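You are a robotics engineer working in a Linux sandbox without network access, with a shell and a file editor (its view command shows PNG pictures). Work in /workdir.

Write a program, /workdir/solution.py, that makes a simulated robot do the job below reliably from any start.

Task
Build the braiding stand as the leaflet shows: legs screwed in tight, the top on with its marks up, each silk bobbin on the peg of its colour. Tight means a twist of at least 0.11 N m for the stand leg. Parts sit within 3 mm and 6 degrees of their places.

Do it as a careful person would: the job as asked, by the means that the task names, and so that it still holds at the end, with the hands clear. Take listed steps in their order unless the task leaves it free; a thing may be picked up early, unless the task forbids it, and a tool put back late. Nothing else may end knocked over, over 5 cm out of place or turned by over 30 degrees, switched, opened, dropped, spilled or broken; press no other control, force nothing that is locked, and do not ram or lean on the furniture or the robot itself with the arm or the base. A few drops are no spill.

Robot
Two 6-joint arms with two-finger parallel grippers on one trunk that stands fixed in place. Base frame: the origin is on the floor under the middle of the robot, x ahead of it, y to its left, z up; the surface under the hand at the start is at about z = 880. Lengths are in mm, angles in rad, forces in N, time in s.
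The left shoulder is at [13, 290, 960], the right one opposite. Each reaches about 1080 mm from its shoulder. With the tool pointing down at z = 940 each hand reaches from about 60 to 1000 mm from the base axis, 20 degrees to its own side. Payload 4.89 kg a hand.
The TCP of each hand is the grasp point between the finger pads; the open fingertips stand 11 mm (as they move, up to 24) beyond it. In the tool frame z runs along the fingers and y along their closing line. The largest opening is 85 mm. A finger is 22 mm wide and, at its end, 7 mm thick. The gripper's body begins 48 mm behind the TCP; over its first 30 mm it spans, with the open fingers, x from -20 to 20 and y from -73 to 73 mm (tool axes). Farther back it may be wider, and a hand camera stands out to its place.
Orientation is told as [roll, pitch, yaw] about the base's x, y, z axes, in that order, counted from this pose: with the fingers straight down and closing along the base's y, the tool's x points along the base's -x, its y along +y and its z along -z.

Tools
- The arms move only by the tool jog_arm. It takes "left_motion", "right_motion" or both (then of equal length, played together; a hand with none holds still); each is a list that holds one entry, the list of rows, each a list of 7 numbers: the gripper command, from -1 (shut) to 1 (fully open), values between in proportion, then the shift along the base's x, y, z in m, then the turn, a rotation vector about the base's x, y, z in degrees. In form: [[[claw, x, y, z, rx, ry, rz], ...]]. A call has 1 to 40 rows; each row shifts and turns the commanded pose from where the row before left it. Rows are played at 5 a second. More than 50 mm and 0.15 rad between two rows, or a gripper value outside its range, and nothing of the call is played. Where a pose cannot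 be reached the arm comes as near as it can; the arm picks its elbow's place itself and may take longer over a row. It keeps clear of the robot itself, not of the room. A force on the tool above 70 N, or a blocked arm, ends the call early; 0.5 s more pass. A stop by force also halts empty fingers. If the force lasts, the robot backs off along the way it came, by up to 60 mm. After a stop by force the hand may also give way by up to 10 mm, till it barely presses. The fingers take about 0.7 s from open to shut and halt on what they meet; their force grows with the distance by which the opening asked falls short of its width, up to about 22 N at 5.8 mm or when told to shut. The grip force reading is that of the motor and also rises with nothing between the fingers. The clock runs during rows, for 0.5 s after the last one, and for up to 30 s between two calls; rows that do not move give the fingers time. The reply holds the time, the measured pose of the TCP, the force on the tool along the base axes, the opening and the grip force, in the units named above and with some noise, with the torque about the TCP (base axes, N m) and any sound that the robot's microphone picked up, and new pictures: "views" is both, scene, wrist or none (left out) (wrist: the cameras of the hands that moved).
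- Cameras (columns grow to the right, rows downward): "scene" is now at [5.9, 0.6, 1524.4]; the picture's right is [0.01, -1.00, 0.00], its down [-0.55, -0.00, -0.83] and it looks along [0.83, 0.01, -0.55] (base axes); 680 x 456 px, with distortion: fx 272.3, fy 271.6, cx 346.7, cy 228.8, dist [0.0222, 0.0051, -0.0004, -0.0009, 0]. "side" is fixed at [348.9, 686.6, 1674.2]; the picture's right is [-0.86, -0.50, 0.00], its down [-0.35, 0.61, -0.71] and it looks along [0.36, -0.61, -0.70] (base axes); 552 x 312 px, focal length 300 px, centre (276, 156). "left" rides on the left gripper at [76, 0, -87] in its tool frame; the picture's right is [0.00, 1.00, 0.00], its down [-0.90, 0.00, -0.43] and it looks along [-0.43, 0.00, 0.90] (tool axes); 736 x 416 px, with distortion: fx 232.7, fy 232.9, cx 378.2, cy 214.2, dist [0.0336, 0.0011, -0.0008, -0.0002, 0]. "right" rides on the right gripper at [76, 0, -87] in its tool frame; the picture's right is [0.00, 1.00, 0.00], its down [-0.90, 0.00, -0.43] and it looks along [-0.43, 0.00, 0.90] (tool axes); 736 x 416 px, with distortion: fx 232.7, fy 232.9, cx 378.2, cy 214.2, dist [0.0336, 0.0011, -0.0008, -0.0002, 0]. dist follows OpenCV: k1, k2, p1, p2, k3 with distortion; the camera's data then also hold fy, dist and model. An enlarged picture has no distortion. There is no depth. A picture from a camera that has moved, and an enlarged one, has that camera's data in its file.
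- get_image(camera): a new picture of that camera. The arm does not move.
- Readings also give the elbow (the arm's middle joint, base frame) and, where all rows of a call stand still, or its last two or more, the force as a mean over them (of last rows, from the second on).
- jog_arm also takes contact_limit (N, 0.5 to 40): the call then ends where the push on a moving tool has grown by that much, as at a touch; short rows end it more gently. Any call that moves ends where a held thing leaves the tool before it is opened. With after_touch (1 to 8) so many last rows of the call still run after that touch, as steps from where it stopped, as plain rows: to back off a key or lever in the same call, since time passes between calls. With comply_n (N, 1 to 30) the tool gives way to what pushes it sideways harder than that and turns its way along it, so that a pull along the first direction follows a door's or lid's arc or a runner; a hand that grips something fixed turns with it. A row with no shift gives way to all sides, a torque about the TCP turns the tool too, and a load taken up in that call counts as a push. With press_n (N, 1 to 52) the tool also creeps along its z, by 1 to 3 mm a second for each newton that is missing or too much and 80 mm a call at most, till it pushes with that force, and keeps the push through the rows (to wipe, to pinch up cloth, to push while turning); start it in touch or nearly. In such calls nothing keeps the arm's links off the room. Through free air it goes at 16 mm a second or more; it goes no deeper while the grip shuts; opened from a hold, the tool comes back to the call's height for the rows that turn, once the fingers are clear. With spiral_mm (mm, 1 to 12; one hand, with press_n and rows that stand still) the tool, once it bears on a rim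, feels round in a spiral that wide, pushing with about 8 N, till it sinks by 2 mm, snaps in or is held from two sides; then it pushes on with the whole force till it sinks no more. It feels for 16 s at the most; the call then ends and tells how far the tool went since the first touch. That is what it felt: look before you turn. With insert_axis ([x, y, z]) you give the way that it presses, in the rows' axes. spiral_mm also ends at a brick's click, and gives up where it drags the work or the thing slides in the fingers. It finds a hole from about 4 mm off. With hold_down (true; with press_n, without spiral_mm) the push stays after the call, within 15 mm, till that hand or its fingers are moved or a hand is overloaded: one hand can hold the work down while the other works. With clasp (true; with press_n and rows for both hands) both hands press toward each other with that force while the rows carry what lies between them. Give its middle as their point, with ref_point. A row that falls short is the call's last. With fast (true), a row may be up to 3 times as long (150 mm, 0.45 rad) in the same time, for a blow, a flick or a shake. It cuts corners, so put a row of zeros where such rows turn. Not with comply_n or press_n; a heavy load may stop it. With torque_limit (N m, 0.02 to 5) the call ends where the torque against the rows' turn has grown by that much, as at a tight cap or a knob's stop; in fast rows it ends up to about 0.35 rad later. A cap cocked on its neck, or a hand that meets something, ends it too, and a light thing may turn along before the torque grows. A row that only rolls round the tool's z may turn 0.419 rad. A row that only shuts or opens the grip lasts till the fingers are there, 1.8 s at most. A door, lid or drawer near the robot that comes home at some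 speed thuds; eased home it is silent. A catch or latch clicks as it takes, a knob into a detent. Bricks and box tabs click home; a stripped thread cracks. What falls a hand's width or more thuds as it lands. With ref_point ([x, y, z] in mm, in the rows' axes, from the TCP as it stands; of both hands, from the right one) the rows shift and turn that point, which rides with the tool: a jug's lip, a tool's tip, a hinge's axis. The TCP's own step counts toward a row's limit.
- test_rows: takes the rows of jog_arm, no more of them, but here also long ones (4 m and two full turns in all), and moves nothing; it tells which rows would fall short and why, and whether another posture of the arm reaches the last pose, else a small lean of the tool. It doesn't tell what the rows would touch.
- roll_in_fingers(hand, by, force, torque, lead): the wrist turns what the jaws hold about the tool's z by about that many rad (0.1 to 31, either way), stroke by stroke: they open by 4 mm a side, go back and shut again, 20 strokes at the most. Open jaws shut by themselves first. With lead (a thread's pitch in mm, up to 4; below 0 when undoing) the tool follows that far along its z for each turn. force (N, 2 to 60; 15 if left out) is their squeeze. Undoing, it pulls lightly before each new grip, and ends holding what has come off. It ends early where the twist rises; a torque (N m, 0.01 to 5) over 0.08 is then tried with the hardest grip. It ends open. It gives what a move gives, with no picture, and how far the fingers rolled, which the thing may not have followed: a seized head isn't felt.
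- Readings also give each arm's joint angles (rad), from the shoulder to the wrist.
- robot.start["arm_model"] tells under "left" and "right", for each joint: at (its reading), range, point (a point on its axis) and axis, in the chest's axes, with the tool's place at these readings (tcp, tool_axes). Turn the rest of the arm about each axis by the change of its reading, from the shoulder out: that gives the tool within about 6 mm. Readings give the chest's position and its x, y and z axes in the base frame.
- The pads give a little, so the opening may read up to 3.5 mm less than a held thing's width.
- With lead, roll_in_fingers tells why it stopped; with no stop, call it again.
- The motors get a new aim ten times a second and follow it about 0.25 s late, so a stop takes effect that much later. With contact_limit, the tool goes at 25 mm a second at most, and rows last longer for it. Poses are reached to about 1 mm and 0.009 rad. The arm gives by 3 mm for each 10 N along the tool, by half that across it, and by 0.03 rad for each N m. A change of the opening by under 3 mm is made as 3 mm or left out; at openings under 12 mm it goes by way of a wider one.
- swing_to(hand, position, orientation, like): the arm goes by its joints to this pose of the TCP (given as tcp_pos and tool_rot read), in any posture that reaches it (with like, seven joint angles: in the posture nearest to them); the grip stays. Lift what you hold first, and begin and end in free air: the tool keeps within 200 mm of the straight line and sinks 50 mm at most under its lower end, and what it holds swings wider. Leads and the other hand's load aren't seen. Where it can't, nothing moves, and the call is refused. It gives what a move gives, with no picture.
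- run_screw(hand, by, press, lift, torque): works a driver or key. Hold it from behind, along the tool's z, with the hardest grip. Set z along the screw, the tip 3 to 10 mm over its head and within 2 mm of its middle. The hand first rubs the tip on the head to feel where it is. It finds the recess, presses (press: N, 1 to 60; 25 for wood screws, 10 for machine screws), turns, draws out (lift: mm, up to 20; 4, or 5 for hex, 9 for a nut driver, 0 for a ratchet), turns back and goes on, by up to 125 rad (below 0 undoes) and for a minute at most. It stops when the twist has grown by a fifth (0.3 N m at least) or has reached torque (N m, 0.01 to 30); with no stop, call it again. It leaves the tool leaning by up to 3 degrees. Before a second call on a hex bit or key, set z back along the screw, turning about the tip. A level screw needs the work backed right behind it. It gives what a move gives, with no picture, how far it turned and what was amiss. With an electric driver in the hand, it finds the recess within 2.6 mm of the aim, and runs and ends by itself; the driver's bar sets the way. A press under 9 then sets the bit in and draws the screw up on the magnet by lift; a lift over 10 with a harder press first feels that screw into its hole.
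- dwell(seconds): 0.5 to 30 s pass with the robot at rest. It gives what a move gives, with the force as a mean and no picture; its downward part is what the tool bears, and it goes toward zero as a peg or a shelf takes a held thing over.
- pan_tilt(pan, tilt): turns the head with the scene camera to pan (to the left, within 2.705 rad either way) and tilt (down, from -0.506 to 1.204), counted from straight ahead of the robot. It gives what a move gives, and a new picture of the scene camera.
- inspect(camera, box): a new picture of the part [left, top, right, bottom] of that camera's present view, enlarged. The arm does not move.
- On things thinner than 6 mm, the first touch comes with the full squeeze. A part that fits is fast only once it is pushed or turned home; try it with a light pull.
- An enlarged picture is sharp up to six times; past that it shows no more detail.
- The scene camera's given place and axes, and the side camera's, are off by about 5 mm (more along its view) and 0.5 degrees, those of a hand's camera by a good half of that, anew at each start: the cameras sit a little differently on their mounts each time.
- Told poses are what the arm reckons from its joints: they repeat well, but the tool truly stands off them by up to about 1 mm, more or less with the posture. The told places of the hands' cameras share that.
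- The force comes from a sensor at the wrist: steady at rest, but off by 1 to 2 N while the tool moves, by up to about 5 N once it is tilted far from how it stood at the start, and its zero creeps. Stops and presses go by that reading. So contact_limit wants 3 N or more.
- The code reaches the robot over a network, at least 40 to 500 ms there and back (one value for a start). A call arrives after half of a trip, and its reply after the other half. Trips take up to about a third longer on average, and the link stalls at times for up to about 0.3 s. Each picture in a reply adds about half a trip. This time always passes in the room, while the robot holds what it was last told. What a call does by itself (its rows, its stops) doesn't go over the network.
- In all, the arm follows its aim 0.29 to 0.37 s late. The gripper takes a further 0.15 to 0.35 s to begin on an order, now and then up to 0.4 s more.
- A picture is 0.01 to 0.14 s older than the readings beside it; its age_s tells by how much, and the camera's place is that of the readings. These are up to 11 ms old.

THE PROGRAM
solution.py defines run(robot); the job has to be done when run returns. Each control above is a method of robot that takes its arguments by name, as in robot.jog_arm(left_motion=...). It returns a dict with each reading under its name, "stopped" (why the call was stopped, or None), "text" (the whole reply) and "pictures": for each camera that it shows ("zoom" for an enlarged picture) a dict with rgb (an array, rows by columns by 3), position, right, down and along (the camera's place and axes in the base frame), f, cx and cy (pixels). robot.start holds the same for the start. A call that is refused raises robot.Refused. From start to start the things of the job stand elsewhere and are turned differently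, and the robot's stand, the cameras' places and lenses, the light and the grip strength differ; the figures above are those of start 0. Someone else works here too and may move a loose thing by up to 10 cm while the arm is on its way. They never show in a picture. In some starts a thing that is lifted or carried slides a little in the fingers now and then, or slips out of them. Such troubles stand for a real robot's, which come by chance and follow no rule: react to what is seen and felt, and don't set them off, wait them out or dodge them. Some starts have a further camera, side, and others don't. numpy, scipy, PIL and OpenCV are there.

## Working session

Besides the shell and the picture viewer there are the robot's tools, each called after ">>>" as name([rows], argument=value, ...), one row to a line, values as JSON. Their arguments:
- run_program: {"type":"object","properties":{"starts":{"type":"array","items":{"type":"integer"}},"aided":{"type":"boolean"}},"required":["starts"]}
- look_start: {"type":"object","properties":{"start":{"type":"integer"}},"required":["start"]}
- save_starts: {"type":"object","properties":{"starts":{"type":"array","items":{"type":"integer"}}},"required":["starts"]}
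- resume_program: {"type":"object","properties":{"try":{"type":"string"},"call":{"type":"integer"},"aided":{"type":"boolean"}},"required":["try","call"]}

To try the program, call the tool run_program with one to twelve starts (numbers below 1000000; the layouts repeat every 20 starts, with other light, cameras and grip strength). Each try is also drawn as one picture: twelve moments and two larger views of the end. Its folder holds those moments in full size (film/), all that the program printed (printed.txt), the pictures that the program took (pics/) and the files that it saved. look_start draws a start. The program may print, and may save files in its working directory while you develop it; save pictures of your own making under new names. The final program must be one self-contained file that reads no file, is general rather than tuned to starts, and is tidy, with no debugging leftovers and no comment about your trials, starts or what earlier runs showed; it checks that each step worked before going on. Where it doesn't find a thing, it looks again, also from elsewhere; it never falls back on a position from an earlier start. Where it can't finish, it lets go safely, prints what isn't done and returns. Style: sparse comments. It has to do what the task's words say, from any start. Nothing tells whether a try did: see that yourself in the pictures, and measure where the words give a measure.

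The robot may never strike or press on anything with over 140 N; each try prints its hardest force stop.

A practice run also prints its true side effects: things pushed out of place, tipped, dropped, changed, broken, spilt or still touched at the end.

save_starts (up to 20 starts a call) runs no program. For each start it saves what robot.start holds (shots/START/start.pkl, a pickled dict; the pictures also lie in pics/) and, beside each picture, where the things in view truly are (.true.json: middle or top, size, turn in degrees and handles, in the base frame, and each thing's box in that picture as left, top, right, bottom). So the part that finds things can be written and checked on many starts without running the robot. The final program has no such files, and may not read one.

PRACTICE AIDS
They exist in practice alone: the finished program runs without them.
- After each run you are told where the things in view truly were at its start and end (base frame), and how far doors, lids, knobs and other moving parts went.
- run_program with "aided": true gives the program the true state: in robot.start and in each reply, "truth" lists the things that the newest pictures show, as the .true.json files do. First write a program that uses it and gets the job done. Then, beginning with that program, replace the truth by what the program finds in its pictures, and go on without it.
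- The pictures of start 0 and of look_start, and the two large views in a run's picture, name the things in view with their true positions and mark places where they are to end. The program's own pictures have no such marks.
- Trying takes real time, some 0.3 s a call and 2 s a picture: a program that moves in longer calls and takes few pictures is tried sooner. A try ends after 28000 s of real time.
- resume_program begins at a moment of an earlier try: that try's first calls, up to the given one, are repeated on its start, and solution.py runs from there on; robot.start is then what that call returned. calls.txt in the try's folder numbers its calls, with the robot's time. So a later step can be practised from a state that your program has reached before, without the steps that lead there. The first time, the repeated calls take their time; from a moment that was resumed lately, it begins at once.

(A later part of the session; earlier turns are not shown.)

>>> run_program(starts=[124,125,126,127,128,129,130,131,132,133,134,135], aided=true)

```text
start 124: the program ran to its end; ended at 615 s after 296 calls; force stops 0; side effects: none; picture: runs/014_start124/film.png
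truly, at the start (base frame, mm): round stand top middle [663.0, 331.0, 901.0], turned -158.0 degrees; silk bobbin middle [766.0, -122.0, 912.0], turned 125.0 degrees; silk bobbin middle [693.0, -222.0, 912.0], turned -130.0 degrees; silk bobbin middle [762.0, 84.0, 912.0], turned 132.0 degrees; silk bobbin middle [753.0, -23.0, 912.0], turned 178.0 degrees; stand leg middle [770.0, -175.0, 988.0], turned -90.0 degrees; stand leg middle [770.0, -235.0, 988.0], turned -90.0 degrees; stand leg middle [770.0, -295.0, 988.0], turned -90.0 degrees; stand leg middle [770.0, -355.0, 988.0], turned -90.0 degrees; braiding stand base middle [602.0, 15.0, 917.0], turned -90.0 degrees; braiding stand board middle [670.0, 15.0, 895.0], turned -90.0 degrees
truly, at the end (base frame, mm): round stand top middle [602.0, 15.0, 1075.0], turned 180.0 degrees; silk bobbin middle [566.0, 116.0, 936.0], turned 6.0 degrees; silk bobbin middle [638.0, 116.0, 936.0], turned -123.0 degrees; silk bobbin middle [638.0, -87.0, 936.0], turned 131.0 degrees; silk bobbin middle [566.0, -87.0, 936.0], turned 154.0 degrees; stand leg middle [639.0, 52.0, 994.0], turned -21.0 degrees; stand leg middle [565.0, 52.0, 994.0], turned -18.0 degrees; stand leg middle [639.0, -22.0, 994.0], turned 7.0 degrees; stand leg middle [565.0, -22.0, 994.0], turned -54.0 degrees; button packet middle [360.0, -620.0, 883.0], turned -90.0 degrees; repair ticket middle [370.0, 660.0, 881.0], turned -90.0 degrees; rubber stamp middle [470.0, 660.0, 919.0], turned -90.0 degrees; gummed tape dispenser lever middle [505.0, 822.0, 1066.0], turned to -0.0 degrees (shut 0.0, open 65.0); bag sealer arm middle [460.0, -834.0, 1020.0], turned to 20.0 degrees (shut 20.0, open 0.0)
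truly, parts that move: gummed tape dispenser lever turns from 0 (shut) to 65 (open) degrees: -0 at the start, -0 to -0 on the way, -0 at the end; bag sealer arm turns from 20 (shut) to 0 (open) degrees: 20 at the start, 20 to 20 on the way, 20 at the end; packing table top center drawer slides from 0 (shut) to 288 (open) mm: 0 at the start, 0 to 0 on the way, 0 at the end
Trouble: the top slipped out of the fingers
Trouble: the blue bobbin slipped out of the fingers
Trouble: the green bobbin slipped out of the fingers
Trouble: the green bobbin slipped out of the fingers
The stand is built.
clock 614.8 calls 299 real 3470

start 125: the program ran to its end; ended at 631 s after 292 calls; force stops 0; side effects: none; picture: runs/014_start125/film.png
truly, at the start (base frame, mm): round stand top middle [649.0, 317.0, 901.0], turned 139.0 degrees; silk bobbin middle [716.0, -62.0, 912.0], turned 50.0 degrees; silk bobbin middle [641.0, -283.0, 912.0], turned 40.0 degrees; silk bobbin middle [786.0, -24.0, 912.0], turned -51.0 degrees; silk bobbin middle [725.0, 169.0, 912.0], turned 142.0 degrees; stand leg middle [770.0, -175.0, 988.0], turned -90.0 degrees; stand leg middle [770.0, -235.0, 988.0], turned -90.0 degrees; stand leg middle [770.0, -295.0, 988.0], turned -90.0 degrees; stand leg middle [770.0, -355.0, 988.0], turned -90.0 degrees; braiding stand base middle [602.0, 15.0, 917.0], turned -90.0 degrees; braiding stand board middle [670.0, 15.0, 895.0], turned -90.0 degrees; paste dauber middle [850.0, 270.0, 909.0], turned 90.0 degrees
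truly, at the end (base frame, mm): round stand top middle [601.0, 16.0, 1075.0], turned 90.0 degrees; silk bobbin middle [565.0, 117.0, 936.0], turned -78.0 degrees; silk bobbin middle [638.0, 118.0, 936.0], turned 58.0 degrees; silk bobbin middle [638.0, -87.0, 936.0], turned 8.0 degrees; silk bobbin middle [566.0, -87.0, 936.0], turned -144.0 degrees; stand leg middle [639.0, 53.0, 994.0], turned -20.0 degrees; stand leg middle [565.0, 53.0, 994.0], turned -7.0 degrees; stand leg middle [639.0, -21.0, 994.0], turned 8.0 degrees; stand leg middle [565.0, -21.0, 994.0], turned -52.0 degrees; button packet middle [360.0, -620.0, 883.0], turned -90.0 degrees; repair ticket middle [370.0, 660.0, 881.0], turned -90.0 degrees; rubber stamp middle [470.0, 660.0, 919.0], turned -90.0 degrees; gummed tape dispenser lever middle [505.0, 822.0, 1066.0], turned to -0.0 degrees (shut 0.0, open 65.0); bag sealer arm middle [460.0, -834.0, 1020.0], turned to 20.0 degrees (shut 20.0, open 0.0)
truly, parts that move: gummed tape dispenser lever turns from 0 (shut) to 65 (open) degrees: -0 at the start, -0 to -0 on the way, -0 at the end; packing table top center drawer slides from 0 (shut) to 288 (open) mm: 0 at the start, 0 to 0 on the way, 0 at the end; card embosser pressure lever turns from -40 (shut) to 10 (open) degrees: -40 at the start, -40 to -40 on the way, -40 at the end; bag sealer arm turns from 20 (shut) to 0 (open) degrees: 20 at the start, 20 to 20 on the way, 20 at the end
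Trouble: the top slipped out of the fingers
Trouble: the blue bobbin slipped out of the fingers
Trouble: the red bobbin slipped out of the fingers
The stand is built.
clock 630.8 calls 295 real 3624

start 126: the program ran to its end; ended at 716 s after 282 calls; force stops 0; side effects: none; picture: runs/014_start126/film.png
truly, at the start (base frame, mm): round stand top middle [689.0, 471.0, 901.0], turned -92.0 degrees; silk bobbin middle [803.0, 33.0, 912.0], turned -88.0 degrees; silk bobbin middle [676.0, -93.0, 912.0], turned 60.0 degrees; silk bobbin middle [736.0, 297.0, 912.0], turned -153.0 degrees; silk bobbin middle [735.0, 124.0, 912.0], turned 162.0 degrees; stand leg middle [770.0, -25.0, 988.0], turned -90.0 degrees; stand leg middle [770.0, -85.0, 988.0], turned -90.0 degrees; stand leg middle [770.0, -145.0, 988.0], turned -90.0 degrees; stand leg middle [770.0, -205.0, 988.0], turned -90.0 degrees; braiding stand base middle [602.0, 165.0, 917.0], turned -90.0 degrees; braiding stand board middle [670.0, 165.0, 895.0], turned -90.0 degrees; bag sealer plug middle [743.0, -470.0, 965.0], turned -90.0 degrees; button packet middle [360.0, -470.0, 883.0], turned -90.0 degrees
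truly, at the end (base frame, mm): round stand top middle [603.0, 165.0, 1075.0], turned -90.0 degrees; silk bobbin middle [567.0, 267.0, 936.0], turned -133.0 degrees; silk bobbin middle [638.0, 267.0, 936.0], turned 89.0 degrees; silk bobbin middle [638.0, 64.0, 936.0], turned 0.0 degrees; silk bobbin middle [567.0, 64.0, 936.0], turned -101.0 degrees; stand leg middle [639.0, 202.0, 994.0], turned -81.0 degrees; stand leg middle [565.0, 202.0, 994.0], turned -55.0 degrees; stand leg middle [640.0, 128.0, 994.0], turned -8.0 degrees; stand leg middle [566.0, 128.0, 994.0], turned 39.0 degrees; bag sealer arm middle [460.0, -684.0, 1020.0], turned to 20.0 degrees (shut 20.0, open 0.0); button packet middle [360.0, -470.0, 883.0], turned -90.0 degrees; bag sealer middle [422.0, -710.0, 927.0], turned -90.0 degrees; bag sealer cord middle [606.0, -604.0, 887.0]; repair ticket middle [370.0, 810.0, 881.0], turned -90.0 degrees; bag sealer timer dial middle [430.0, -830.0, 912.0], turned to 0.0 degrees (shut 0.0, open 210.0); rubber stamp middle [470.0, 810.0, 919.0], turned -90.0 degrees
truly, parts that move: bag sealer arm turns from 20 (shut) to 0 (open) degrees: 20 at the start, 20 to 20 on the way, 20 at the end; packing table top center drawer slides from 0 (shut) to 288 (open) mm: 0 at the start, 0 to 0 on the way, 0 at the end; button press die tray slides from 0 (shut) to 85 (open) mm: 0 at the start, 0 to 0 on the way, 0 at the end; button press lever turns from -55 (shut) to -5 (open) degrees: -55 at the start, -55 to -55 on the way, -55 at the end; card embosser pressure lever turns from -40 (shut) to 10 (open) degrees: -40 at the start, -40 to -40 on the way, -40 at the end; bag sealer timer dial turns from 0 (shut) to 210 (open) degrees: 0 at the start, 0 to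 0 on the way, 0 at the end
Trouble: the green bobbin slipped out of the fingers
Trouble: the yellow bobbin slipped out of the fingers
The stand is built.
clock 715.5 calls 284 real 3826

start 127: the program ran to its end; ended at 624 s after 268 calls; force stops 0; side effects: none; picture: runs/014_start127/film.png
truly, at the start (base frame, mm): round stand top middle [671.0, 354.0, 901.0], turned 3.0 degrees; silk bobbin middle [778.0, 29.0, 912.0], turned -77.0 degrees; silk bobbin middle [704.0, -147.0, 912.0], turned 95.0 degrees; silk bobbin middle [773.0, 174.0, 912.0], turned 78.0 degrees; silk bobbin middle [708.0, 63.0, 912.0], turned -91.0 degrees; stand leg middle [770.0, -75.0, 988.0], turned -90.0 degrees; stand leg middle [770.0, -135.0, 988.0], turned -90.0 degrees; stand leg middle [770.0, -195.0, 988.0], turned -90.0 degrees; stand leg middle [770.0, -255.0, 988.0], turned -90.0 degrees; braiding stand base middle [602.0, 115.0, 917.0], turned -90.0 degrees; braiding stand board middle [670.0, 115.0, 895.0], turned -90.0 degrees; bag sealer plug middle [743.0, -520.0, 965.0], turned -90.0 degrees
truly, at the end (base frame, mm): round stand top middle [602.0, 116.0, 1075.0], turned 0.0 degrees; silk bobbin middle [566.0, 217.0, 936.0], turned -151.0 degrees; silk bobbin middle [637.0, 217.0, 936.0], turned 109.0 degrees; silk bobbin middle [637.0, 14.0, 936.0], turned 94.0 degrees; silk bobbin middle [566.0, 14.0, 936.0], turned 103.0 degrees; stand leg middle [638.0, 152.0, 994.0], turned -22.0 degrees; stand leg middle [564.0, 153.0, 994.0], turned 26.0 degrees; stand leg middle [638.0, 78.0, 994.0], turned 7.0 degrees; stand leg middle [564.0, 79.0, 994.0], turned -55.0 degrees; bag sealer arm middle [460.0, -734.0, 1020.0], turned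 to 20.0 degrees (shut 20.0, open 0.0); button packet middle [360.0, -520.0, 883.0], turned -90.0 degrees; bag sealer middle [422.0, -760.0, 927.0], turned -90.0 degrees; repair ticket middle [370.0, 760.0, 881.0], turned -90.0 degrees; rubber stamp middle [470.0, 760.0, 919.0], turned -90.0 degrees; bag sealer cord middle [606.0, -654.0, 887.0]
truly, parts that move: bag sealer arm turns from 20 (shut) to 0 (open) degrees: 20 at the start, 20 to 20 on the way, 20 at the end; packing table top center drawer slides from 0 (shut) to 288 (open) mm: 0 at the start, 0 to 0 on the way, 0 at the end; button press lever turns from -55 (shut) to -5 (open) degrees: -55 at the start, -55 to -55 on the way, -55 at the end
Trouble: the blue bobbin slipped out of the fingers
Trouble: the blue bobbin slipped out of the fingers
Trouble: the blue bobbin is held so that it cannot be set down
The stand is built.
clock 624.2 calls 270 real 3624

start 128: the program ran to its end; ended at 836 s after 377 calls; force stops 0; side effects: none; picture: runs/014_start128/film.png
truly, at the start (base frame, mm): round stand top middle [704.0, 332.0, 901.0], turned 74.0 degrees; silk bobbin middle [626.0, -123.0, 912.0], turned 171.0 degrees; silk bobbin middle [749.0, -111.0, 912.0], turned 16.0 degrees; silk bobbin middle [844.0, 117.0, 912.0], turned -136.0 degrees; silk bobbin middle [847.0, 211.0, 912.0], turned -9.0 degrees; stand leg middle [820.0, -125.0, 988.0], turned -90.0 degrees; stand leg middle [820.0, -185.0, 988.0], turned -90.0 degrees; stand leg middle [820.0, -245.0, 988.0], turned -90.0 degrees; stand leg middle [820.0, -305.0, 988.0], turned -90.0 degrees; braiding stand base middle [652.0, 65.0, 917.0], turned -90.0 degrees
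truly, at the end (base frame, mm): round stand top middle [652.0, 65.0, 1075.0], turned -89.0 degrees; silk bobbin middle [616.0, 166.0, 936.0], turned -152.0 degrees; silk bobbin middle [687.0, 167.0, 936.0], turned 32.0 degrees; silk bobbin middle [888.0, 118.0, 897.0], turned -90.0 degrees; silk bobbin middle [618.0, -38.0, 936.0], turned 22.0 degrees; stand leg middle [689.0, 102.0, 994.0], turned 172.0 degrees; stand leg middle [615.0, 101.0, 994.0], turned -54.0 degrees; stand leg middle [690.0, 28.0, 994.0], turned -53.0 degrees; stand leg middle [616.0, 27.0, 994.0], turned -33.0 degrees; button packet middle [410.0, -570.0, 883.0], turned -90.0 degrees; bag sealer arm middle [510.0, -784.0, 1020.0], turned to 20.0 degrees (shut 20.0, open 0.0); repair ticket middle [420.0, 710.0, 881.0], turned -90.0 degrees; rubber stamp middle [520.0, 710.0, 919.0], turned -90.0 degrees; gummed tape dispenser lever middle [555.0, 872.0, 1066.0], turned to -0.0 degrees (shut 0.0, open 65.0); bag sealer middle [473.0, -810.0, 927.0], turned -90.0 degrees
truly, parts that move: gummed tape dispenser lever turns from 0 (shut) to 65 (open) degrees: -0 at the start, -0 to -0 on the way, -0 at the end; bag sealer arm turns from 20 (shut) to 0 (open) degrees: 20 at the start, 20 to 20 on the way, 20 at the end; packing table top center drawer slides from 0 (shut) to 288 (open) mm: 0 at the start, 0 to 0 on the way, 0 at the end; card embosser roller yoke slides from 0 (shut) to 4 (open) mm: 0 at the start, 0 to 0 on the way, 0 at the end; card embosser roller turns from 0 (shut) to 360 (open) degrees: 0 at the start, 0 to 0 on the way, 0 at the end; button press lever turns from -55 (shut) to -5 (open) degrees: -55 at the start, -55 to -55 on the way, -55 at the end; card embosser lower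 roller turns from 0 (shut) to 360 (open) degrees: 0 at the start, 0 to 0 on the way, 0 at the end; card embosser pressure lever turns from -40 (shut) to 10 (open) degrees: -40 at the start, -40 to -40 on the way, -40 at the end
Trouble: the leg slipped out of the fingers
Trouble: the leg slipped out of the fingers
Trouble: the top slipped out of the fingers
Trouble: the red bobbin slipped out of the fingers
Trouble: the red bobbin slipped out of the fingers
Trouble: no hand can take the yellow bobbin where it is
Trouble: no hand can take the yellow bobbin where it is
Trouble: no hand can get at the yellow bobbin
Trouble: no hand can get at the yellow bobbin
Trouble: no hand can get at the yellow bobbin
Trouble: no hand can get at the yellow bobbin
Trouble: no hand can get at the yellow bobbin
Trouble: no hand can get at the yellow bobbin
Trouble: no hand can get at the yellow bobbin
  ~~~~^^^^^^^^^^^^^^^
  File "solution.py", line 1714, in run
    job.build()
    ~~~~~~~~~^^
  File "solution.py", line 1705, in build
    if not (bobbin.done or self.persist(self.fit, bobbin, seats)):
                           ~~~~~~~~~~~~^^^^^^^^^^^^^^^^^^^^^^^^^
  File "solution.py", line 1686, in persist
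    self.note(trouble)
    ~~~~~~~~~^^^^^^^^^
  File "solution.py", line 1779, in g
    if _S['notes'] > LIMIT: say('ABORT', *a); raise RuntimeError('too many troubles')
                                              ^^^^^^^^^^^^^^^^^^^^^^^^^^^^^^^^^^^^^^^
RuntimeError: too many troubles

clock 836.1 calls 382 real 4214

start 129: the program ran to its end; ended at 740 s after 341 calls; force stops 0; side effects: none; picture: runs/014_start129/film.png
truly, at the start (base frame, mm): round stand top middle [580.0, 348.0, 901.0], turned 121.0 degrees; silk bobbin middle [665.0, -78.0, 912.0], turned -46.0 degrees; silk bobbin middle [650.0, -231.0, 912.0], turned 90.0 degrees; silk bobbin middle [659.0, 91.0, 912.0], turned -134.0 degrees; silk bobbin middle [718.0, 218.0, 912.0], turned -78.0 degrees; stand leg middle [720.0, -125.0, 988.0], turned -90.0 degrees; stand leg middle [720.0, -185.0, 988.0], turned -90.0 degrees; stand leg middle [720.0, -245.0, 988.0], turned -90.0 degrees; stand leg middle [720.0, -305.0, 988.0], turned -90.0 degrees; braiding stand base middle [552.0, 65.0, 917.0], turned -90.0 degrees; braiding stand board middle [620.0, 65.0, 895.0], turned -90.0 degrees
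truly, at the end (base frame, mm): round stand top middle [553.0, 66.0, 1075.0], turned 90.0 degrees; silk bobbin middle [518.0, 169.0, 936.0], turned -77.0 degrees; silk bobbin middle [590.0, 168.0, 936.0], turned 29.0 degrees; silk bobbin middle [588.0, -36.0, 936.0], turned -159.0 degrees; silk bobbin middle [516.0, -35.0, 936.0], turned -103.0 degrees; stand leg middle [590.0, 103.0, 994.0], turned -128.0 degrees; stand leg middle [516.0, 104.0, 994.0], turned -55.0 degrees; stand leg middle [589.0, 29.0, 994.0], turned -10.0 degrees; stand leg middle [515.0, 30.0, 994.0], turned -34.0 degrees; button packet middle [310.0, -570.0, 883.0], turned -90.0 degrees; bag sealer arm middle [410.0, -784.0, 1020.0], turned to 20.0 degrees (shut 20.0, open 0.0); rubber stamp middle [420.0, 710.0, 919.0], turned -90.0 degrees; repair ticket middle [320.0, 710.0, 881.0], turned -90.0 degrees; gummed tape dispenser lever middle [455.0, 872.0, 1066.0], turned to -0.0 degrees (shut 0.0, open 65.0); bag sealer middle [372.0, -810.0, 927.0], turned -90.0 degrees; bag sealer cord middle [556.0, -704.0, 887.0]
truly, parts that move: gummed tape dispenser lever turns from 0 (shut) to 65 (open) degrees: -0 at the start, -0 to -0 on the way, -0 at the end; packing table top center drawer slides from 0 (shut) to 288 (open) mm: 0 at the start, 0 to 0 on the way, 0 at the end; card embosser roller yoke slides from 0 (shut) to 4 (open) mm: 0 at the start, 0 to 0 on the way, 0 at the end; card embosser roller turns from 0 (shut) to 360 (open) degrees: 0 at the start, 0 to 0 on the way, 0 at the end; card embosser lower roller turns from 0 (shut) to 360 (open) degrees: 0 at the start, 0 to 0 on the way, 0 at the end; bag sealer arm turns from 20 (shut) to 0 (open) degrees: 20 at the start, 20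 to 20 on the way, 20 at the end; card embosser crank turns from 0 (shut) to 360 (open) degrees: 0 at the start, 0 to 0 on the way, 0 at the end
Trouble: the leg slipped out of the fingers
Trouble: the top slipped out of the fingers
Trouble: the yellow bobbin slipped out of the fingers
Trouble: the green bobbin slipped out of the fingers
The stand is built.
clock 740.1 calls 344 real 3929

start 130: the program ran to its end; ended at 695 s after 319 calls; force stops 0; side effects: none; picture: runs/014_start130/film.png
truly, at the start (base frame, mm): round stand top middle [742.0, 402.0, 901.0], turned -90.0 degrees; silk bobbin middle [664.0, -208.0, 912.0], turned -179.0 degrees; silk bobbin middle [594.0, -126.0, 912.0], turned 61.0 degrees; silk bobbin middle [796.0, 80.0, 912.0], turned 132.0 degrees; silk bobbin middle [740.0, 184.0, 912.0], turned 177.0 degrees; stand leg middle [770.0, -125.0, 988.0], turned -90.0 degrees; stand leg middle [770.0, -185.0, 988.0], turned -90.0 degrees; stand leg middle [770.0, -245.0, 988.0], turned -90.0 degrees; stand leg middle [770.0, -305.0, 988.0], turned -90.0 degrees; bag sealer arm middle [460.0, -784.0, 1020.0], turned to 20.0 degrees (shut 20.0, open 0.0); braiding stand base middle [602.0, 65.0, 917.0], turned -90.0 degrees; button packet middle [360.0, -570.0, 883.0], turned -90.0 degrees; braiding stand board middle [670.0, 65.0, 895.0], turned -90.0 degrees; bag sealer middle [422.0, -810.0, 927.0], turned -90.0 degrees; bag sealer cord middle [606.0, -704.0, 887.0]; paste dauber middle [850.0, 320.0, 909.0], turned 90.0 degrees
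truly, at the end (base frame, mm): round stand top middle [602.0, 66.0, 1075.0], turned -90.0 degrees; silk bobbin middle [566.0, 168.0, 936.0], turned 112.0 degrees; silk bobbin middle [638.0, 168.0, 936.0], turned 92.0 degrees; silk bobbin middle [638.0, -36.0, 936.0], turned 177.0 degrees; silk bobbin middle [566.0, -36.0, 936.0], turned -116.0 degrees; stand leg middle [639.0, 103.0, 994.0], turned -22.0 degrees; stand leg middle [565.0, 103.0, 994.0], turned -11.0 degrees; stand leg middle [639.0, 29.0, 994.0], turned -59.0 degrees; stand leg middle [565.0, 29.0, 994.0], turned -52.0 degrees; button packet middle [360.0, -570.0, 883.0], turned -90.0 degrees; bag sealer arm middle [460.0, -784.0, 1020.0], turned to 20.0 degrees (shut 20.0, open 0.0); repair ticket middle [370.0, 710.0, 881.0], turned -90.0 degrees; rubber stamp middle [470.0, 710.0, 919.0], turned -90.0 degrees; bag sealer middle [422.0, -810.0, 927.0], turned -90.0 degrees
truly, parts that move: bag sealer arm turns from 20 (shut) to 0 (open) degrees: 20 at the start, 20 to 20 on the way, 20 at the end; packing table top center drawer slides from 0 (shut) to 288 (open) mm: 0 at the start, 0 to 0 on the way, 0 at the end; gummed tape dispenser lever turns from 0 (shut) to 65 (open) degrees: -0 at the start, -0 to -0 on the way, -0 at the end; button press ram slides from 0 (shut) to 44 (open) mm: -0 at the start, -0 to -0 on the way, -0 at the end; card embosser roller yoke slides from 0 (shut) to 4 (open) mm: 0 at the start, 0 to 0 on the way, 0 at the end; card embosser roller turns from 0 (shut) to 360 (open) degrees: 0 at the start, 0 to 0 on the way, 0 at the end; card embosser lower roller turns from 0 (shut) to 360 (open) degrees: 0 at the start, 0 to 0 on the way, 0 at the end
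Trouble: the leg slipped out of the fingers
Trouble: the leg slipped out of the fingers
Trouble: the top slipped out of the fingers
Trouble: the green bobbin slipped out of the fingers
Trouble: the green bobbin slipped out of the fingers
The stand is built.
clock 694.4 calls 324 real 3717

start 131: the program ran to its end; ended at 739 s after 340 calls; force stops 0; side effects: none; picture: runs/014_start131/film.png
truly, at the start (base frame, mm): round stand top middle [629.0, 338.0, 901.0], turned -162.0 degrees; silk bobbin middle [738.0, -39.0, 912.0], turned -111.0 degrees; silk bobbin middle [584.0, -128.0, 912.0], turned -101.0 degrees; silk bobbin middle [617.0, -214.0, 912.0], turned -128.0 degrees; silk bobbin middle [678.0, 80.0, 912.0], turned -162.0 degrees; stand leg middle [720.0, -125.0, 988.0], turned -90.0 degrees; stand leg middle [720.0, -185.0, 988.0], turned -90.0 degrees; stand leg middle [720.0, -245.0, 988.0], turned -90.0 degrees; stand leg middle [720.0, -305.0, 988.0], turned -90.0 degrees; braiding stand base middle [552.0, 65.0, 917.0], turned -90.0 degrees; braiding stand board middle [620.0, 65.0, 895.0], turned -90.0 degrees
truly, at the end (base frame, mm): round stand top middle [552.0, 66.0, 1075.0], turned 179.0 degrees; silk bobbin middle [517.0, 168.0, 936.0], turned -156.0 degrees; silk bobbin middle [589.0, 167.0, 936.0], turned -121.0 degrees; silk bobbin middle [588.0, -36.0, 936.0], turned -112.0 degrees; silk bobbin middle [515.0, -35.0, 936.0], turned 168.0 degrees; stand leg middle [589.0, 103.0, 994.0], turned -7.0 degrees; stand leg middle [515.0, 104.0, 994.0], turned 21.0 degrees; stand leg middle [589.0, 29.0, 994.0], turned 7.0 degrees; stand leg middle [515.0, 30.0, 994.0], turned -85.0 degrees; button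 packet middle [310.0, -570.0, 883.0], turned -90.0 degrees; bag sealer arm middle [410.0, -784.0, 1020.0], turned to 20.0 degrees (shut 20.0, open 0.0); rubber stamp middle [420.0, 710.0, 919.0], turned -90.0 degrees; repair ticket middle [320.0, 710.0, 881.0], turned -90.0 degrees; gummed tape dispenser lever middle [455.0, 872.0, 1066.0], turned to -0.0 degrees (shut 0.0, open 65.0); bag sealer middle [373.0, -810.0, 927.0], turned -90.0 degrees; bag sealer cord middle [557.0, -704.0, 887.0]
truly, parts that move: gummed tape dispenser lever turns from 0 (shut) to 65 (open) degrees: -0 at the start, -0 to -0 on the way, -0 at the end; bag sealer arm turns from 20 (shut) to 0 (open) degrees: 20 at the start, 20 to 20 on the way, 20 at the end; packing table top center drawer slides from 0 (shut) to 288 (open) mm: 0 at the start, 0 to 0 on the way, 0 at the end
Trouble: the leg slipped out of the fingers
Trouble: no hand can take the leg where it is
Trouble: the top slipped out of the fingers
Trouble: the blue bobbin slipped out of the fingers
Trouble: the blue bobbin slipped out of the fingers
The stand is built.
clock 738.6 calls 344 real 3957

start 132: the program ran to its end; ended at 736 s after 354 calls; force stops 0; side effects: none; picture: runs/014_start132/film.png
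truly, at the start (base frame, mm): round stand top middle [614.0, 338.0, 901.0], turned -63.0 degrees; silk bobbin middle [729.0, -118.0, 912.0], turned 100.0 degrees; silk bobbin middle [582.0, -173.0, 912.0], turned 111.0 degrees; silk bobbin middle [578.0, -260.0, 912.0], turned 58.0 degrees; silk bobbin middle [726.0, -11.0, 912.0], turned -65.0 degrees; stand leg middle [720.0, -175.0, 988.0], turned -90.0 degrees; stand leg middle [720.0, -235.0, 988.0], turned -90.0 degrees; stand leg middle [720.0, -295.0, 988.0], turned -90.0 degrees; stand leg middle [720.0, -355.0, 988.0], turned -90.0 degrees; braiding stand base middle [552.0, 15.0, 917.0], turned -90.0 degrees; braiding stand board middle [620.0, 15.0, 895.0], turned -90.0 degrees; leaflet middle [880.0, -128.0, 1013.0], turned -90.0 degrees
truly, at the end (base frame, mm): round stand top middle [551.0, 15.0, 1075.0], turned -90.0 degrees; silk bobbin middle [515.0, 116.0, 936.0], turned 8.0 degrees; silk bobbin middle [587.0, 116.0, 936.0], turned 32.0 degrees; silk bobbin middle [587.0, -87.0, 936.0], turned 15.0 degrees; silk bobbin middle [515.0, -87.0, 936.0], turned -64.0 degrees; stand leg middle [588.0, 51.0, 994.0], turned -8.0 degrees; stand leg middle [514.0, 51.0, 994.0], turned -9.0 degrees; stand leg middle [588.0, -23.0, 994.0], turned -34.0 degrees; stand leg middle [514.0, -23.0, 994.0], turned -53.0 degrees; button packet middle [310.0, -620.0, 883.0], turned -90.0 degrees; rubber stamp middle [420.0, 660.0, 919.0], turned -90.0 degrees; repair ticket middle [320.0, 660.0, 881.0], turned -90.0 degrees; gummed tape dispenser lever middle [455.0, 822.0, 1066.0], turned to -0.0 degrees (shut 0.0, open 65.0); bag sealer arm middle [410.0, -834.0, 1020.0], turned to 20.0 degrees (shut 20.0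, open 0.0); ink pad middle [600.0, 660.0, 888.0], turned -90.0 degrees; bag sealer plug middle [693.0, -620.0, 965.0], turned -90.0 degrees
truly, parts that move: gummed tape dispenser lever turns from 0 (shut) to 65 (open) degrees: -0 at the start, -0 to -0 on the way, -0 at the end; bag sealer arm turns from 20 (shut) to 0 (open) degrees: 20 at the start, 20 to 20 on the way, 20 at the end; packing table top center drawer slides from 0 (shut) to 288 (open) mm: 0 at the start, 0 to 0 on the way, 0 at the end; card embosser crank turns from 0 (shut) to 360 (open) degrees: 0 at the start, 0 to 0 on the way, 0 at the end; card embosser roller yoke slides from 0 (shut) to 4 (open) mm: 0 at the start, 0 to 0 on the way, 0 at the end; card embosser lower roller turns from 0 (shut) to 360 (open) degrees: 0 at the start, 0 to 0 on the way, 0 at the end; card embosser roller turns from 0 (shut) to 360 (open) degrees: 0 at the start, 0 to 0 on the way, 0 at the end
Trouble: the leg slipped out of the fingers
Trouble: something is in the way of the fingers at the leg
Trouble: the leg slipped out of the fingers
Trouble: the top slipped out of the fingers
Trouble: the yellow bobbin slipped out of the fingers
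Trouble: the yellow bobbin slipped out of the fingers
The stand is built.
clock 735.8 calls 359 real 3902

start 133: the program ran to its end; ended at 970 s after 510 calls; force stops 0; side effects: none; picture: runs/014_start133/film.png
truly, at the start (base frame, mm): round stand top middle [636.0, 328.0, 901.0], turned -175.0 degrees; silk bobbin middle [598.0, -234.0, 912.0], turned 160.0 degrees; silk bobbin middle [615.0, -103.0, 912.0], turned -170.0 degrees; silk bobbin middle [739.0, 2.0, 912.0], turned -76.0 degrees; silk bobbin middle [681.0, 148.0, 912.0], turned 83.0 degrees; stand leg middle [720.0, -125.0, 988.0], turned -90.0 degrees; stand leg middle [720.0, -185.0, 988.0], turned -90.0 degrees; stand leg middle [720.0, -245.0, 988.0], turned -90.0 degrees; stand leg middle [720.0, -305.0, 988.0], turned -90.0 degrees; braiding stand base middle [552.0, 65.0, 917.0], turned -90.0 degrees; braiding stand board middle [620.0, 65.0, 895.0], turned -90.0 degrees; paste dauber middle [800.0, 320.0, 909.0], turned 90.0 degrees
truly, at the end (base frame, mm): round stand top middle [553.0, 64.0, 1075.0], turned -180.0 degrees; silk bobbin middle [517.0, 166.0, 936.0], turned 84.0 degrees; silk bobbin middle [588.0, 166.0, 936.0], turned 20.0 degrees; silk bobbin middle [590.0, -38.0, 936.0], turned 34.0 degrees; silk bobbin middle [518.0, -38.0, 936.0], turned 136.0 degrees; stand leg middle [590.0, 101.0, 994.0], turned -144.0 degrees; stand leg middle [516.0, 101.0, 994.0], turned -57.0 degrees; stand leg middle [590.0, 27.0, 994.0], turned -54.0 degrees; stand leg middle [516.0, 27.0, 994.0], turned -124.0 degrees; button packet middle [310.0, -570.0, 883.0], turned -90.0 degrees; bag sealer arm middle [410.0, -784.0, 1020.0], turned to 20.0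 degrees (shut 20.0, open 0.0); rubber stamp middle [420.0, 710.0, 919.0], turned -90.0 degrees; repair ticket middle [320.0, 710.0, 881.0], turned -90.0 degrees; gummed tape dispenser lever middle [455.0, 872.0, 1066.0], turned to -0.0 degrees (shut 0.0, open 65.0); bag sealer middle [372.0, -810.0, 927.0], turned -90.0 degrees; bag sealer cord middle [556.0, -704.0, 887.0]
truly, parts that move: bag sealer arm turns from 20 (shut) to 0 (open) degrees: 20 at the start, 20 to 20 on the way, 20 at the end; gummed tape dispenser lever turns from 0 (shut) to 65 (open) degrees: -0 at the start, -0 to -0 on the way, -0 at the end; packing table top center drawer slides from 0 (shut) to 288 (open) mm: 0 at the start, 0 to 0 on the way, 0 at the end; card embosser roller turns from 0 (shut) to 360 (open) degrees: 0 at the start, 0 to 0 on the way, 0 at the end; card embosser roller yoke slides from 0 (shut) to 4 (open) mm: 0 at the start, 0 to 0 on the way, 0 at the end; card embosser lower roller turns from 0 (shut) to 360 (open) degrees: 0 at the start, 0 to 0 on the way, 0 at the end
Trouble: the leg slipped out of the fingers
Trouble: the leg slipped out of the fingers
Trouble: the leg does not go into its place
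Trouble: the leg does not go into its place
Trouble: the top slipped out of the fingers
Trouble: the blue bobbin slipped out of the fingers
Trouble: no hand can take the blue bobbin where it is
The stand is built.
clock 969.6 calls 514 real 4937

start 134: the program ran to its end; ended at 562 s after 281 calls; force stops 0; side effects: none; picture: runs/014_start134/film.png
truly, at the start (base frame, mm): round stand top middle [580.0, 303.0, 901.0], turned -165.0 degrees; silk bobbin middle [662.0, -128.0, 912.0], turned 120.0 degrees; silk bobbin middle [746.0, -7.0, 912.0], turned -88.0 degrees; silk bobbin middle [698.0, 64.0, 912.0], turned 91.0 degrees; silk bobbin middle [720.0, 175.0, 912.0], turned -90.0 degrees; stand leg middle [720.0, -125.0, 988.0], turned -90.0 degrees; stand leg middle [720.0, -185.0, 988.0], turned -90.0 degrees; stand leg middle [720.0, -245.0, 988.0], turned -90.0 degrees; stand leg middle [720.0, -305.0, 988.0], turned -90.0 degrees; braiding stand base middle [552.0, 65.0, 917.0], turned -90.0 degrees; braiding stand board middle [620.0, 65.0, 895.0], turned -90.0 degrees; paste dauber middle [800.0, 320.0, 909.0], turned 90.0 degrees; leaflet middle [896.0, -71.0, 1013.0], turned -92.0 degrees
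truly, at the end (base frame, mm): round stand top middle [552.0, 66.0, 1075.0], turned -180.0 degrees; silk bobbin middle [515.0, 167.0, 936.0], turned 76.0 degrees; silk bobbin middle [588.0, 167.0, 936.0], turned 129.0 degrees; silk bobbin middle [588.0, -36.0, 936.0], turned 90.0 degrees; silk bobbin middle [516.0, -37.0, 936.0], turned -14.0 degrees; stand leg middle [588.0, 103.0, 994.0], turned -8.0 degrees; stand leg middle [514.0, 102.0, 994.0], turned 23.0 degrees; stand leg middle [589.0, 29.0, 994.0], turned 9.0 degrees; stand leg middle [515.0, 28.0, 994.0], turned -52.0 degrees; button packet middle [310.0, -570.0, 883.0], turned -90.0 degrees; bag sealer arm middle [410.0, -784.0, 1020.0], turned to 20.0 degrees (shut 20.0, open 0.0); rubber stamp middle [420.0, 710.0, 919.0], turned -90.0 degrees; repair ticket middle [320.0, 710.0, 881.0], turned -90.0 degrees; gummed tape dispenser lever middle [455.0, 872.0, 1066.0], turned to -0.0 degrees (shut 0.0, open 65.0); bag sealer middle [372.0, -810.0, 927.0], turned -90.0 degrees; bag sealer cord middle [556.0, -704.0, 887.0]
truly, parts that move: gummed tape dispenser lever turns from 0 (shut) to 65 (open) degrees: -0 at the start, -0 to -0 on the way, -0 at the end; bag sealer arm turns from 20 (shut) to 0 (open) degrees: 20 at the start, 20 to 20 on the way, 20 at the end; packing table top center drawer slides from 0 (shut) to 288 (open) mm: 0 at the start, 0 to 0 on the way, 0 at the end; button press ram slides from 0 (shut) to 44 (open) mm: -0 at the start, -0 to -0 on the way, -0 at the end; card embosser roller yoke slides from 0 (shut) to 4 (open) mm: 0 at the start, 0 to 0 on the way, 0 at the end; card embosser lower roller turns from 0 (shut) to 360 (open) degrees: 0 at the start, 0 to 0 on the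 way, 0 at the end
Trouble: the blue bobbin slipped out of the fingers
Trouble: the blue bobbin slipped out of the fingers
The stand is built.
clock 561.8 calls 283 real 3272

start 135: the program ran to its end; ended at 561 s after 263 calls; force stops 0; side effects: none; picture: runs/014_start135/film.png
truly, at the start (base frame, mm): round stand top middle [607.0, 336.0, 901.0], turned 121.0 degrees; silk bobbin middle [643.0, -256.0, 912.0], turned 149.0 degrees; silk bobbin middle [721.0, -46.0, 912.0], turned -17.0 degrees; silk bobbin middle [661.0, -96.0, 912.0], turned 142.0 degrees; silk bobbin middle [681.0, 109.0, 912.0], turned 178.0 degrees; stand leg middle [720.0, -175.0, 988.0], turned -90.0 degrees; stand leg middle [720.0, -235.0, 988.0], turned -90.0 degrees; stand leg middle [720.0, -295.0, 988.0], turned -90.0 degrees; stand leg middle [720.0, -355.0, 988.0], turned -90.0 degrees; braiding stand base middle [552.0, 15.0, 917.0], turned -90.0 degrees; braiding stand board middle [620.0, 15.0, 895.0], turned -90.0 degrees; paste dauber middle [800.0, 270.0, 909.0], turned 90.0 degrees; paste pot middle [810.0, 350.0, 894.0], turned -90.0 degrees
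truly, at the end (base frame, mm): round stand top middle [552.0, 16.0, 1075.0], turned 90.0 degrees; silk bobbin middle [516.0, 118.0, 936.0], turned 78.0 degrees; silk bobbin middle [588.0, 118.0, 936.0], turned 4.0 degrees; silk bobbin middle [588.0, -86.0, 936.0], turned -157.0 degrees; silk bobbin middle [516.0, -86.0, 936.0], turned -109.0 degrees; stand leg middle [589.0, 53.0, 994.0], turned -17.0 degrees; stand leg middle [515.0, 53.0, 994.0], turned -7.0 degrees; stand leg middle [589.0, -21.0, 994.0], turned -1.0 degrees; stand leg middle [515.0, -21.0, 994.0], turned -53.0 degrees; button packet middle [310.0, -620.0, 883.0], turned -90.0 degrees; rubber stamp middle [420.0, 660.0, 919.0], turned -90.0 degrees; repair ticket middle [320.0, 660.0, 881.0], turned -90.0 degrees; gummed tape dispenser lever middle [455.0, 822.0, 1066.0], turned to -0.0 degrees (shut 0.0, open 65.0); bag sealer arm middle [410.0, -834.0, 1020.0], turned to 20.0 degrees (shut 20.0, open 0.0); ink pad middle [600.0, 660.0, 888.0], turned -90.0 degrees; bag sealer plug middle [693.0, -620.0, 965.0], turned -90.0 degrees
truly, parts that move: gummed tape dispenser lever turns from 0 (shut) to 65 (open) degrees: -0 at the start, -0 to -0 on the way, -0 at the end; packing table top center drawer slides from 0 (shut) to 288 (open) mm: 0 at the start, 0 to 0 on the way, 0 at the end; card embosser roller yoke slides from 0 (shut) to 4 (open) mm: 0 at the start, 0 to 0 on the way, 0 at the end; card embosser roller turns from 0 (shut) to 360 (open) degrees: 0 at the start, 0 to 0 on the way, 0 at the end; card embosser lower roller turns from 0 (shut) to 360 (open) degrees: 0 at the start, 0 to 0 on the way, 0 at the end; bag sealer arm turns from 20 (shut) to 0 (open) degrees: 20 at the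 start, 20 to 20 on the way, 20 at the end
Trouble: the top slipped out of the fingers
Trouble: the yellow bobbin slipped out of the fingers
Trouble: the yellow bobbin slipped out of the fingers
The stand is built.
clock 561.0 calls 266 real 3280
```

```bash
cd /workdir; grep -n 'NOTE\|INJECT\|FORCED\|shove' runs/014_start128/out.txt | cut -c1-220; echo; grep -n 'NOTE\|INJECT\|FORCED\|shove' runs/014_start133/out.txt | cut -c1-220; cat brief.sh
```

```text
195:  28   65.1 INJECTED DROP at row 4 of 9
198:  31   71.7 NOTE the leg slipped out of the fingers
228:  39   88.9 FORCED SHOVE
229:  39   88.9    shove ('leg', array([792.13, 134.42, 903.22]), 'left', array([724.68, 213.58, 921.17]), array([ 0.,  0., -1.]), array([ 32.43, -38.06,   0.  ]))
231:  39   88.9    shove ('leg', array([792.13, 134.42, 903.22]), 'left', array([724.68, 213.58, 921.17]), array([ 0.,  0., -1.]), array([ 32.43, -38.06,   0.  ]))
290:  59  128.5 INJECTED DROP at row 8 of 16
293:  62  135.8 NOTE the leg slipped out of the fingers
327:  69  148.8 FORCED SHOVE
328:  69  148.8    shove ('yellow bobbin', array([842.88, 116.38, 912.4 ]), 'left', array([834.91, 153.24, 928.94]), array([ 0.37, -0.04, -0.93]), array([  1.17, -79.99,   0.  ]))
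330:  69  148.8    shove ('yellow bobbin', array([842.88, 116.38, 912.4 ]), 'left', array([834.91, 153.24, 928.94]), array([ 0.37, -0.04, -0.93]), array([  1.17, -79.99,   0.  ]))
619: 245  558.8 INJECTED DROP at row 4 of 5
622: 248  565.4 NOTE the top slipped out of the fingers
685: 277  612.4 INJECTED DROP at row 0 of 18
688: 280  618.2 NOTE the red bobbin slipped out of the fingers
721: 291  632.8 INJECTED DROP at row 3 of 16
724: 294  639.1 NOTE the red bobbin slipped out of the fingers
851: 348  735.4    shove ('yellow bobbin', array([884.17,  46.47, 906.29]), 'right', array([871.33,   1.18, 918.45]), array([ 0.53,  0.47, -0.71]), array([ 1.55, 24.95,  0.  ]))
883: 363  777.7 NOTE no hand can take the yellow bobbin where it is
888: 364  780.2    shove ('yellow bobbin', array([885.25,  73.14, 904.72]), 'right', array([878.  ,  26.63, 917.77]), array([ 0.47,  0.53, -0.71]), array([-2.97, 49.91,  0.  ]))
919: 378  822.1 NOTE no hand can take the yellow bobbin where it is
924: 379  824.7    shove None
925: 379  824.7 NOTE no hand can get at the yellow bobbin
930: 380  827.4    shove None
931: 380  827.4 NOTE no hand can get at the yellow bobbin
935: 380  827.4    shove None
936: 380  827.4 NOTE no hand can get at the yellow bobbin
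940: 380  827.4    shove None
941: 380  827.4 NOTE no hand can get at the yellow bobbin
945: 380  827.4    shove None
946: 380  827.4 NOTE no hand can get at the yellow bobbin
956: 382  836.1    shove None
957: 382  836.1 NOTE no hand can get at the yellow bobbin
961: 382  836.1    shove None
962: 382  836.1 NOTE no hand can get at the yellow bobbin
966: 382  836.1    shove None

193:  28   61.3 INJECTED DROP at row 1 of 11
196:  31   66.8 NOTE the leg slipped out of the fingers
226:  39   83.7 FORCED SHOVE
227:  39   83.7    shove ('yellow bobbin', array([738.49,   2.79, 913.56]), 'left', array([707.49,  28.49, 930.1 ]), array([ 0.37,  0.07, -0.93]), array([ 32.86, -37.69,   0.  ]))
229:  39   83.7    shove ('yellow bobbin', array([738.49,   2.79, 913.56]), 'left', array([707.49,  28.49, 930.1 ]), array([ 0.37,  0.07, -0.93]), array([ 32.86, -37.69,   0.  ]))
461: 182  406.3 INJECTED DROP at row 7 of 13
464: 185  413.5 NOTE the leg slipped out of the fingers
494: 192  425.9 FORCED SHOVE
495: 192  425.9    shove ('leg', array([555.78, -54.39, 927.96]), 'left', array([ 570.89, -167.55,  939.79]), array([ 0.57,  0.42, -0.71]), array([-12.25,  48.48,   0.  ]))
497: 192  425.9    shove ('leg', array([555.78, -54.39, 927.96]), 'left', array([ 570.89, -167.55,  939.79]), array([ 0.57,  0.42, -0.71]), array([-12.25,  48.48,   0.  ]))
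696: 267  538.5 NOTE the leg does not go into its place
785: 296  561.9 NOTE the leg does not go into its place
933: 369  694.8 INJECTED DROP at row 3 of 12
936: 372  701.3 NOTE the top slipped out of the fingers
1021: 414  774.1 INJECTED DROP at row 19 of 29
1024: 417  783.8 NOTE the blue bobbin slipped out of the fingers
1050: 425  797.8    shove ('green bobbin', array([681.09, 148.54, 912.61]), 'left', array([653.56, 173.13, 924.76]), array([-0.32, -0.63, -0.71]), array([ 47.15, -16.65,   0.  ]))
1074: 438  830.0 NOTE no hand can take the blue bobbin where it is
1079: 439  832.6    shove ('green bobbin', array([707.37, 113.87, 911.81]), 'left', array([692.14, 146.49, 929.81]), array([ 0.,  0., -1.]), array([ 33.84, -72.49,   0.  ]))
# brief.sh run from to : log without jogs and weak locates
awk -v a=${2:-0} -v b=${3:-9999} '$1>=a && $1<=b' runs/$1/out.txt | grep -v ' jog ' | awk '/locate/{ if (n==$1) {if ($0 ~ / 0\.[0-9][0-9] moved/) {match($0,/ 0\.[0-9][0-9] moved/); s=substr($0,RSTART+1,4)+0; if (s>bs) {bs=s; bl=$0}}; next} ; if (bl!="") print bl; n=$1; match($0,/ 0\.[0-9][0-9] moved/); bs=substr($0,RSTART+1,4)+0; bl=$0; next} {if (bl!="") print bl; bl=""; n=-1; print} END{if (bl!="") print bl}' | sed 's/  */ /g' | cut -c1-${W:-150}
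```

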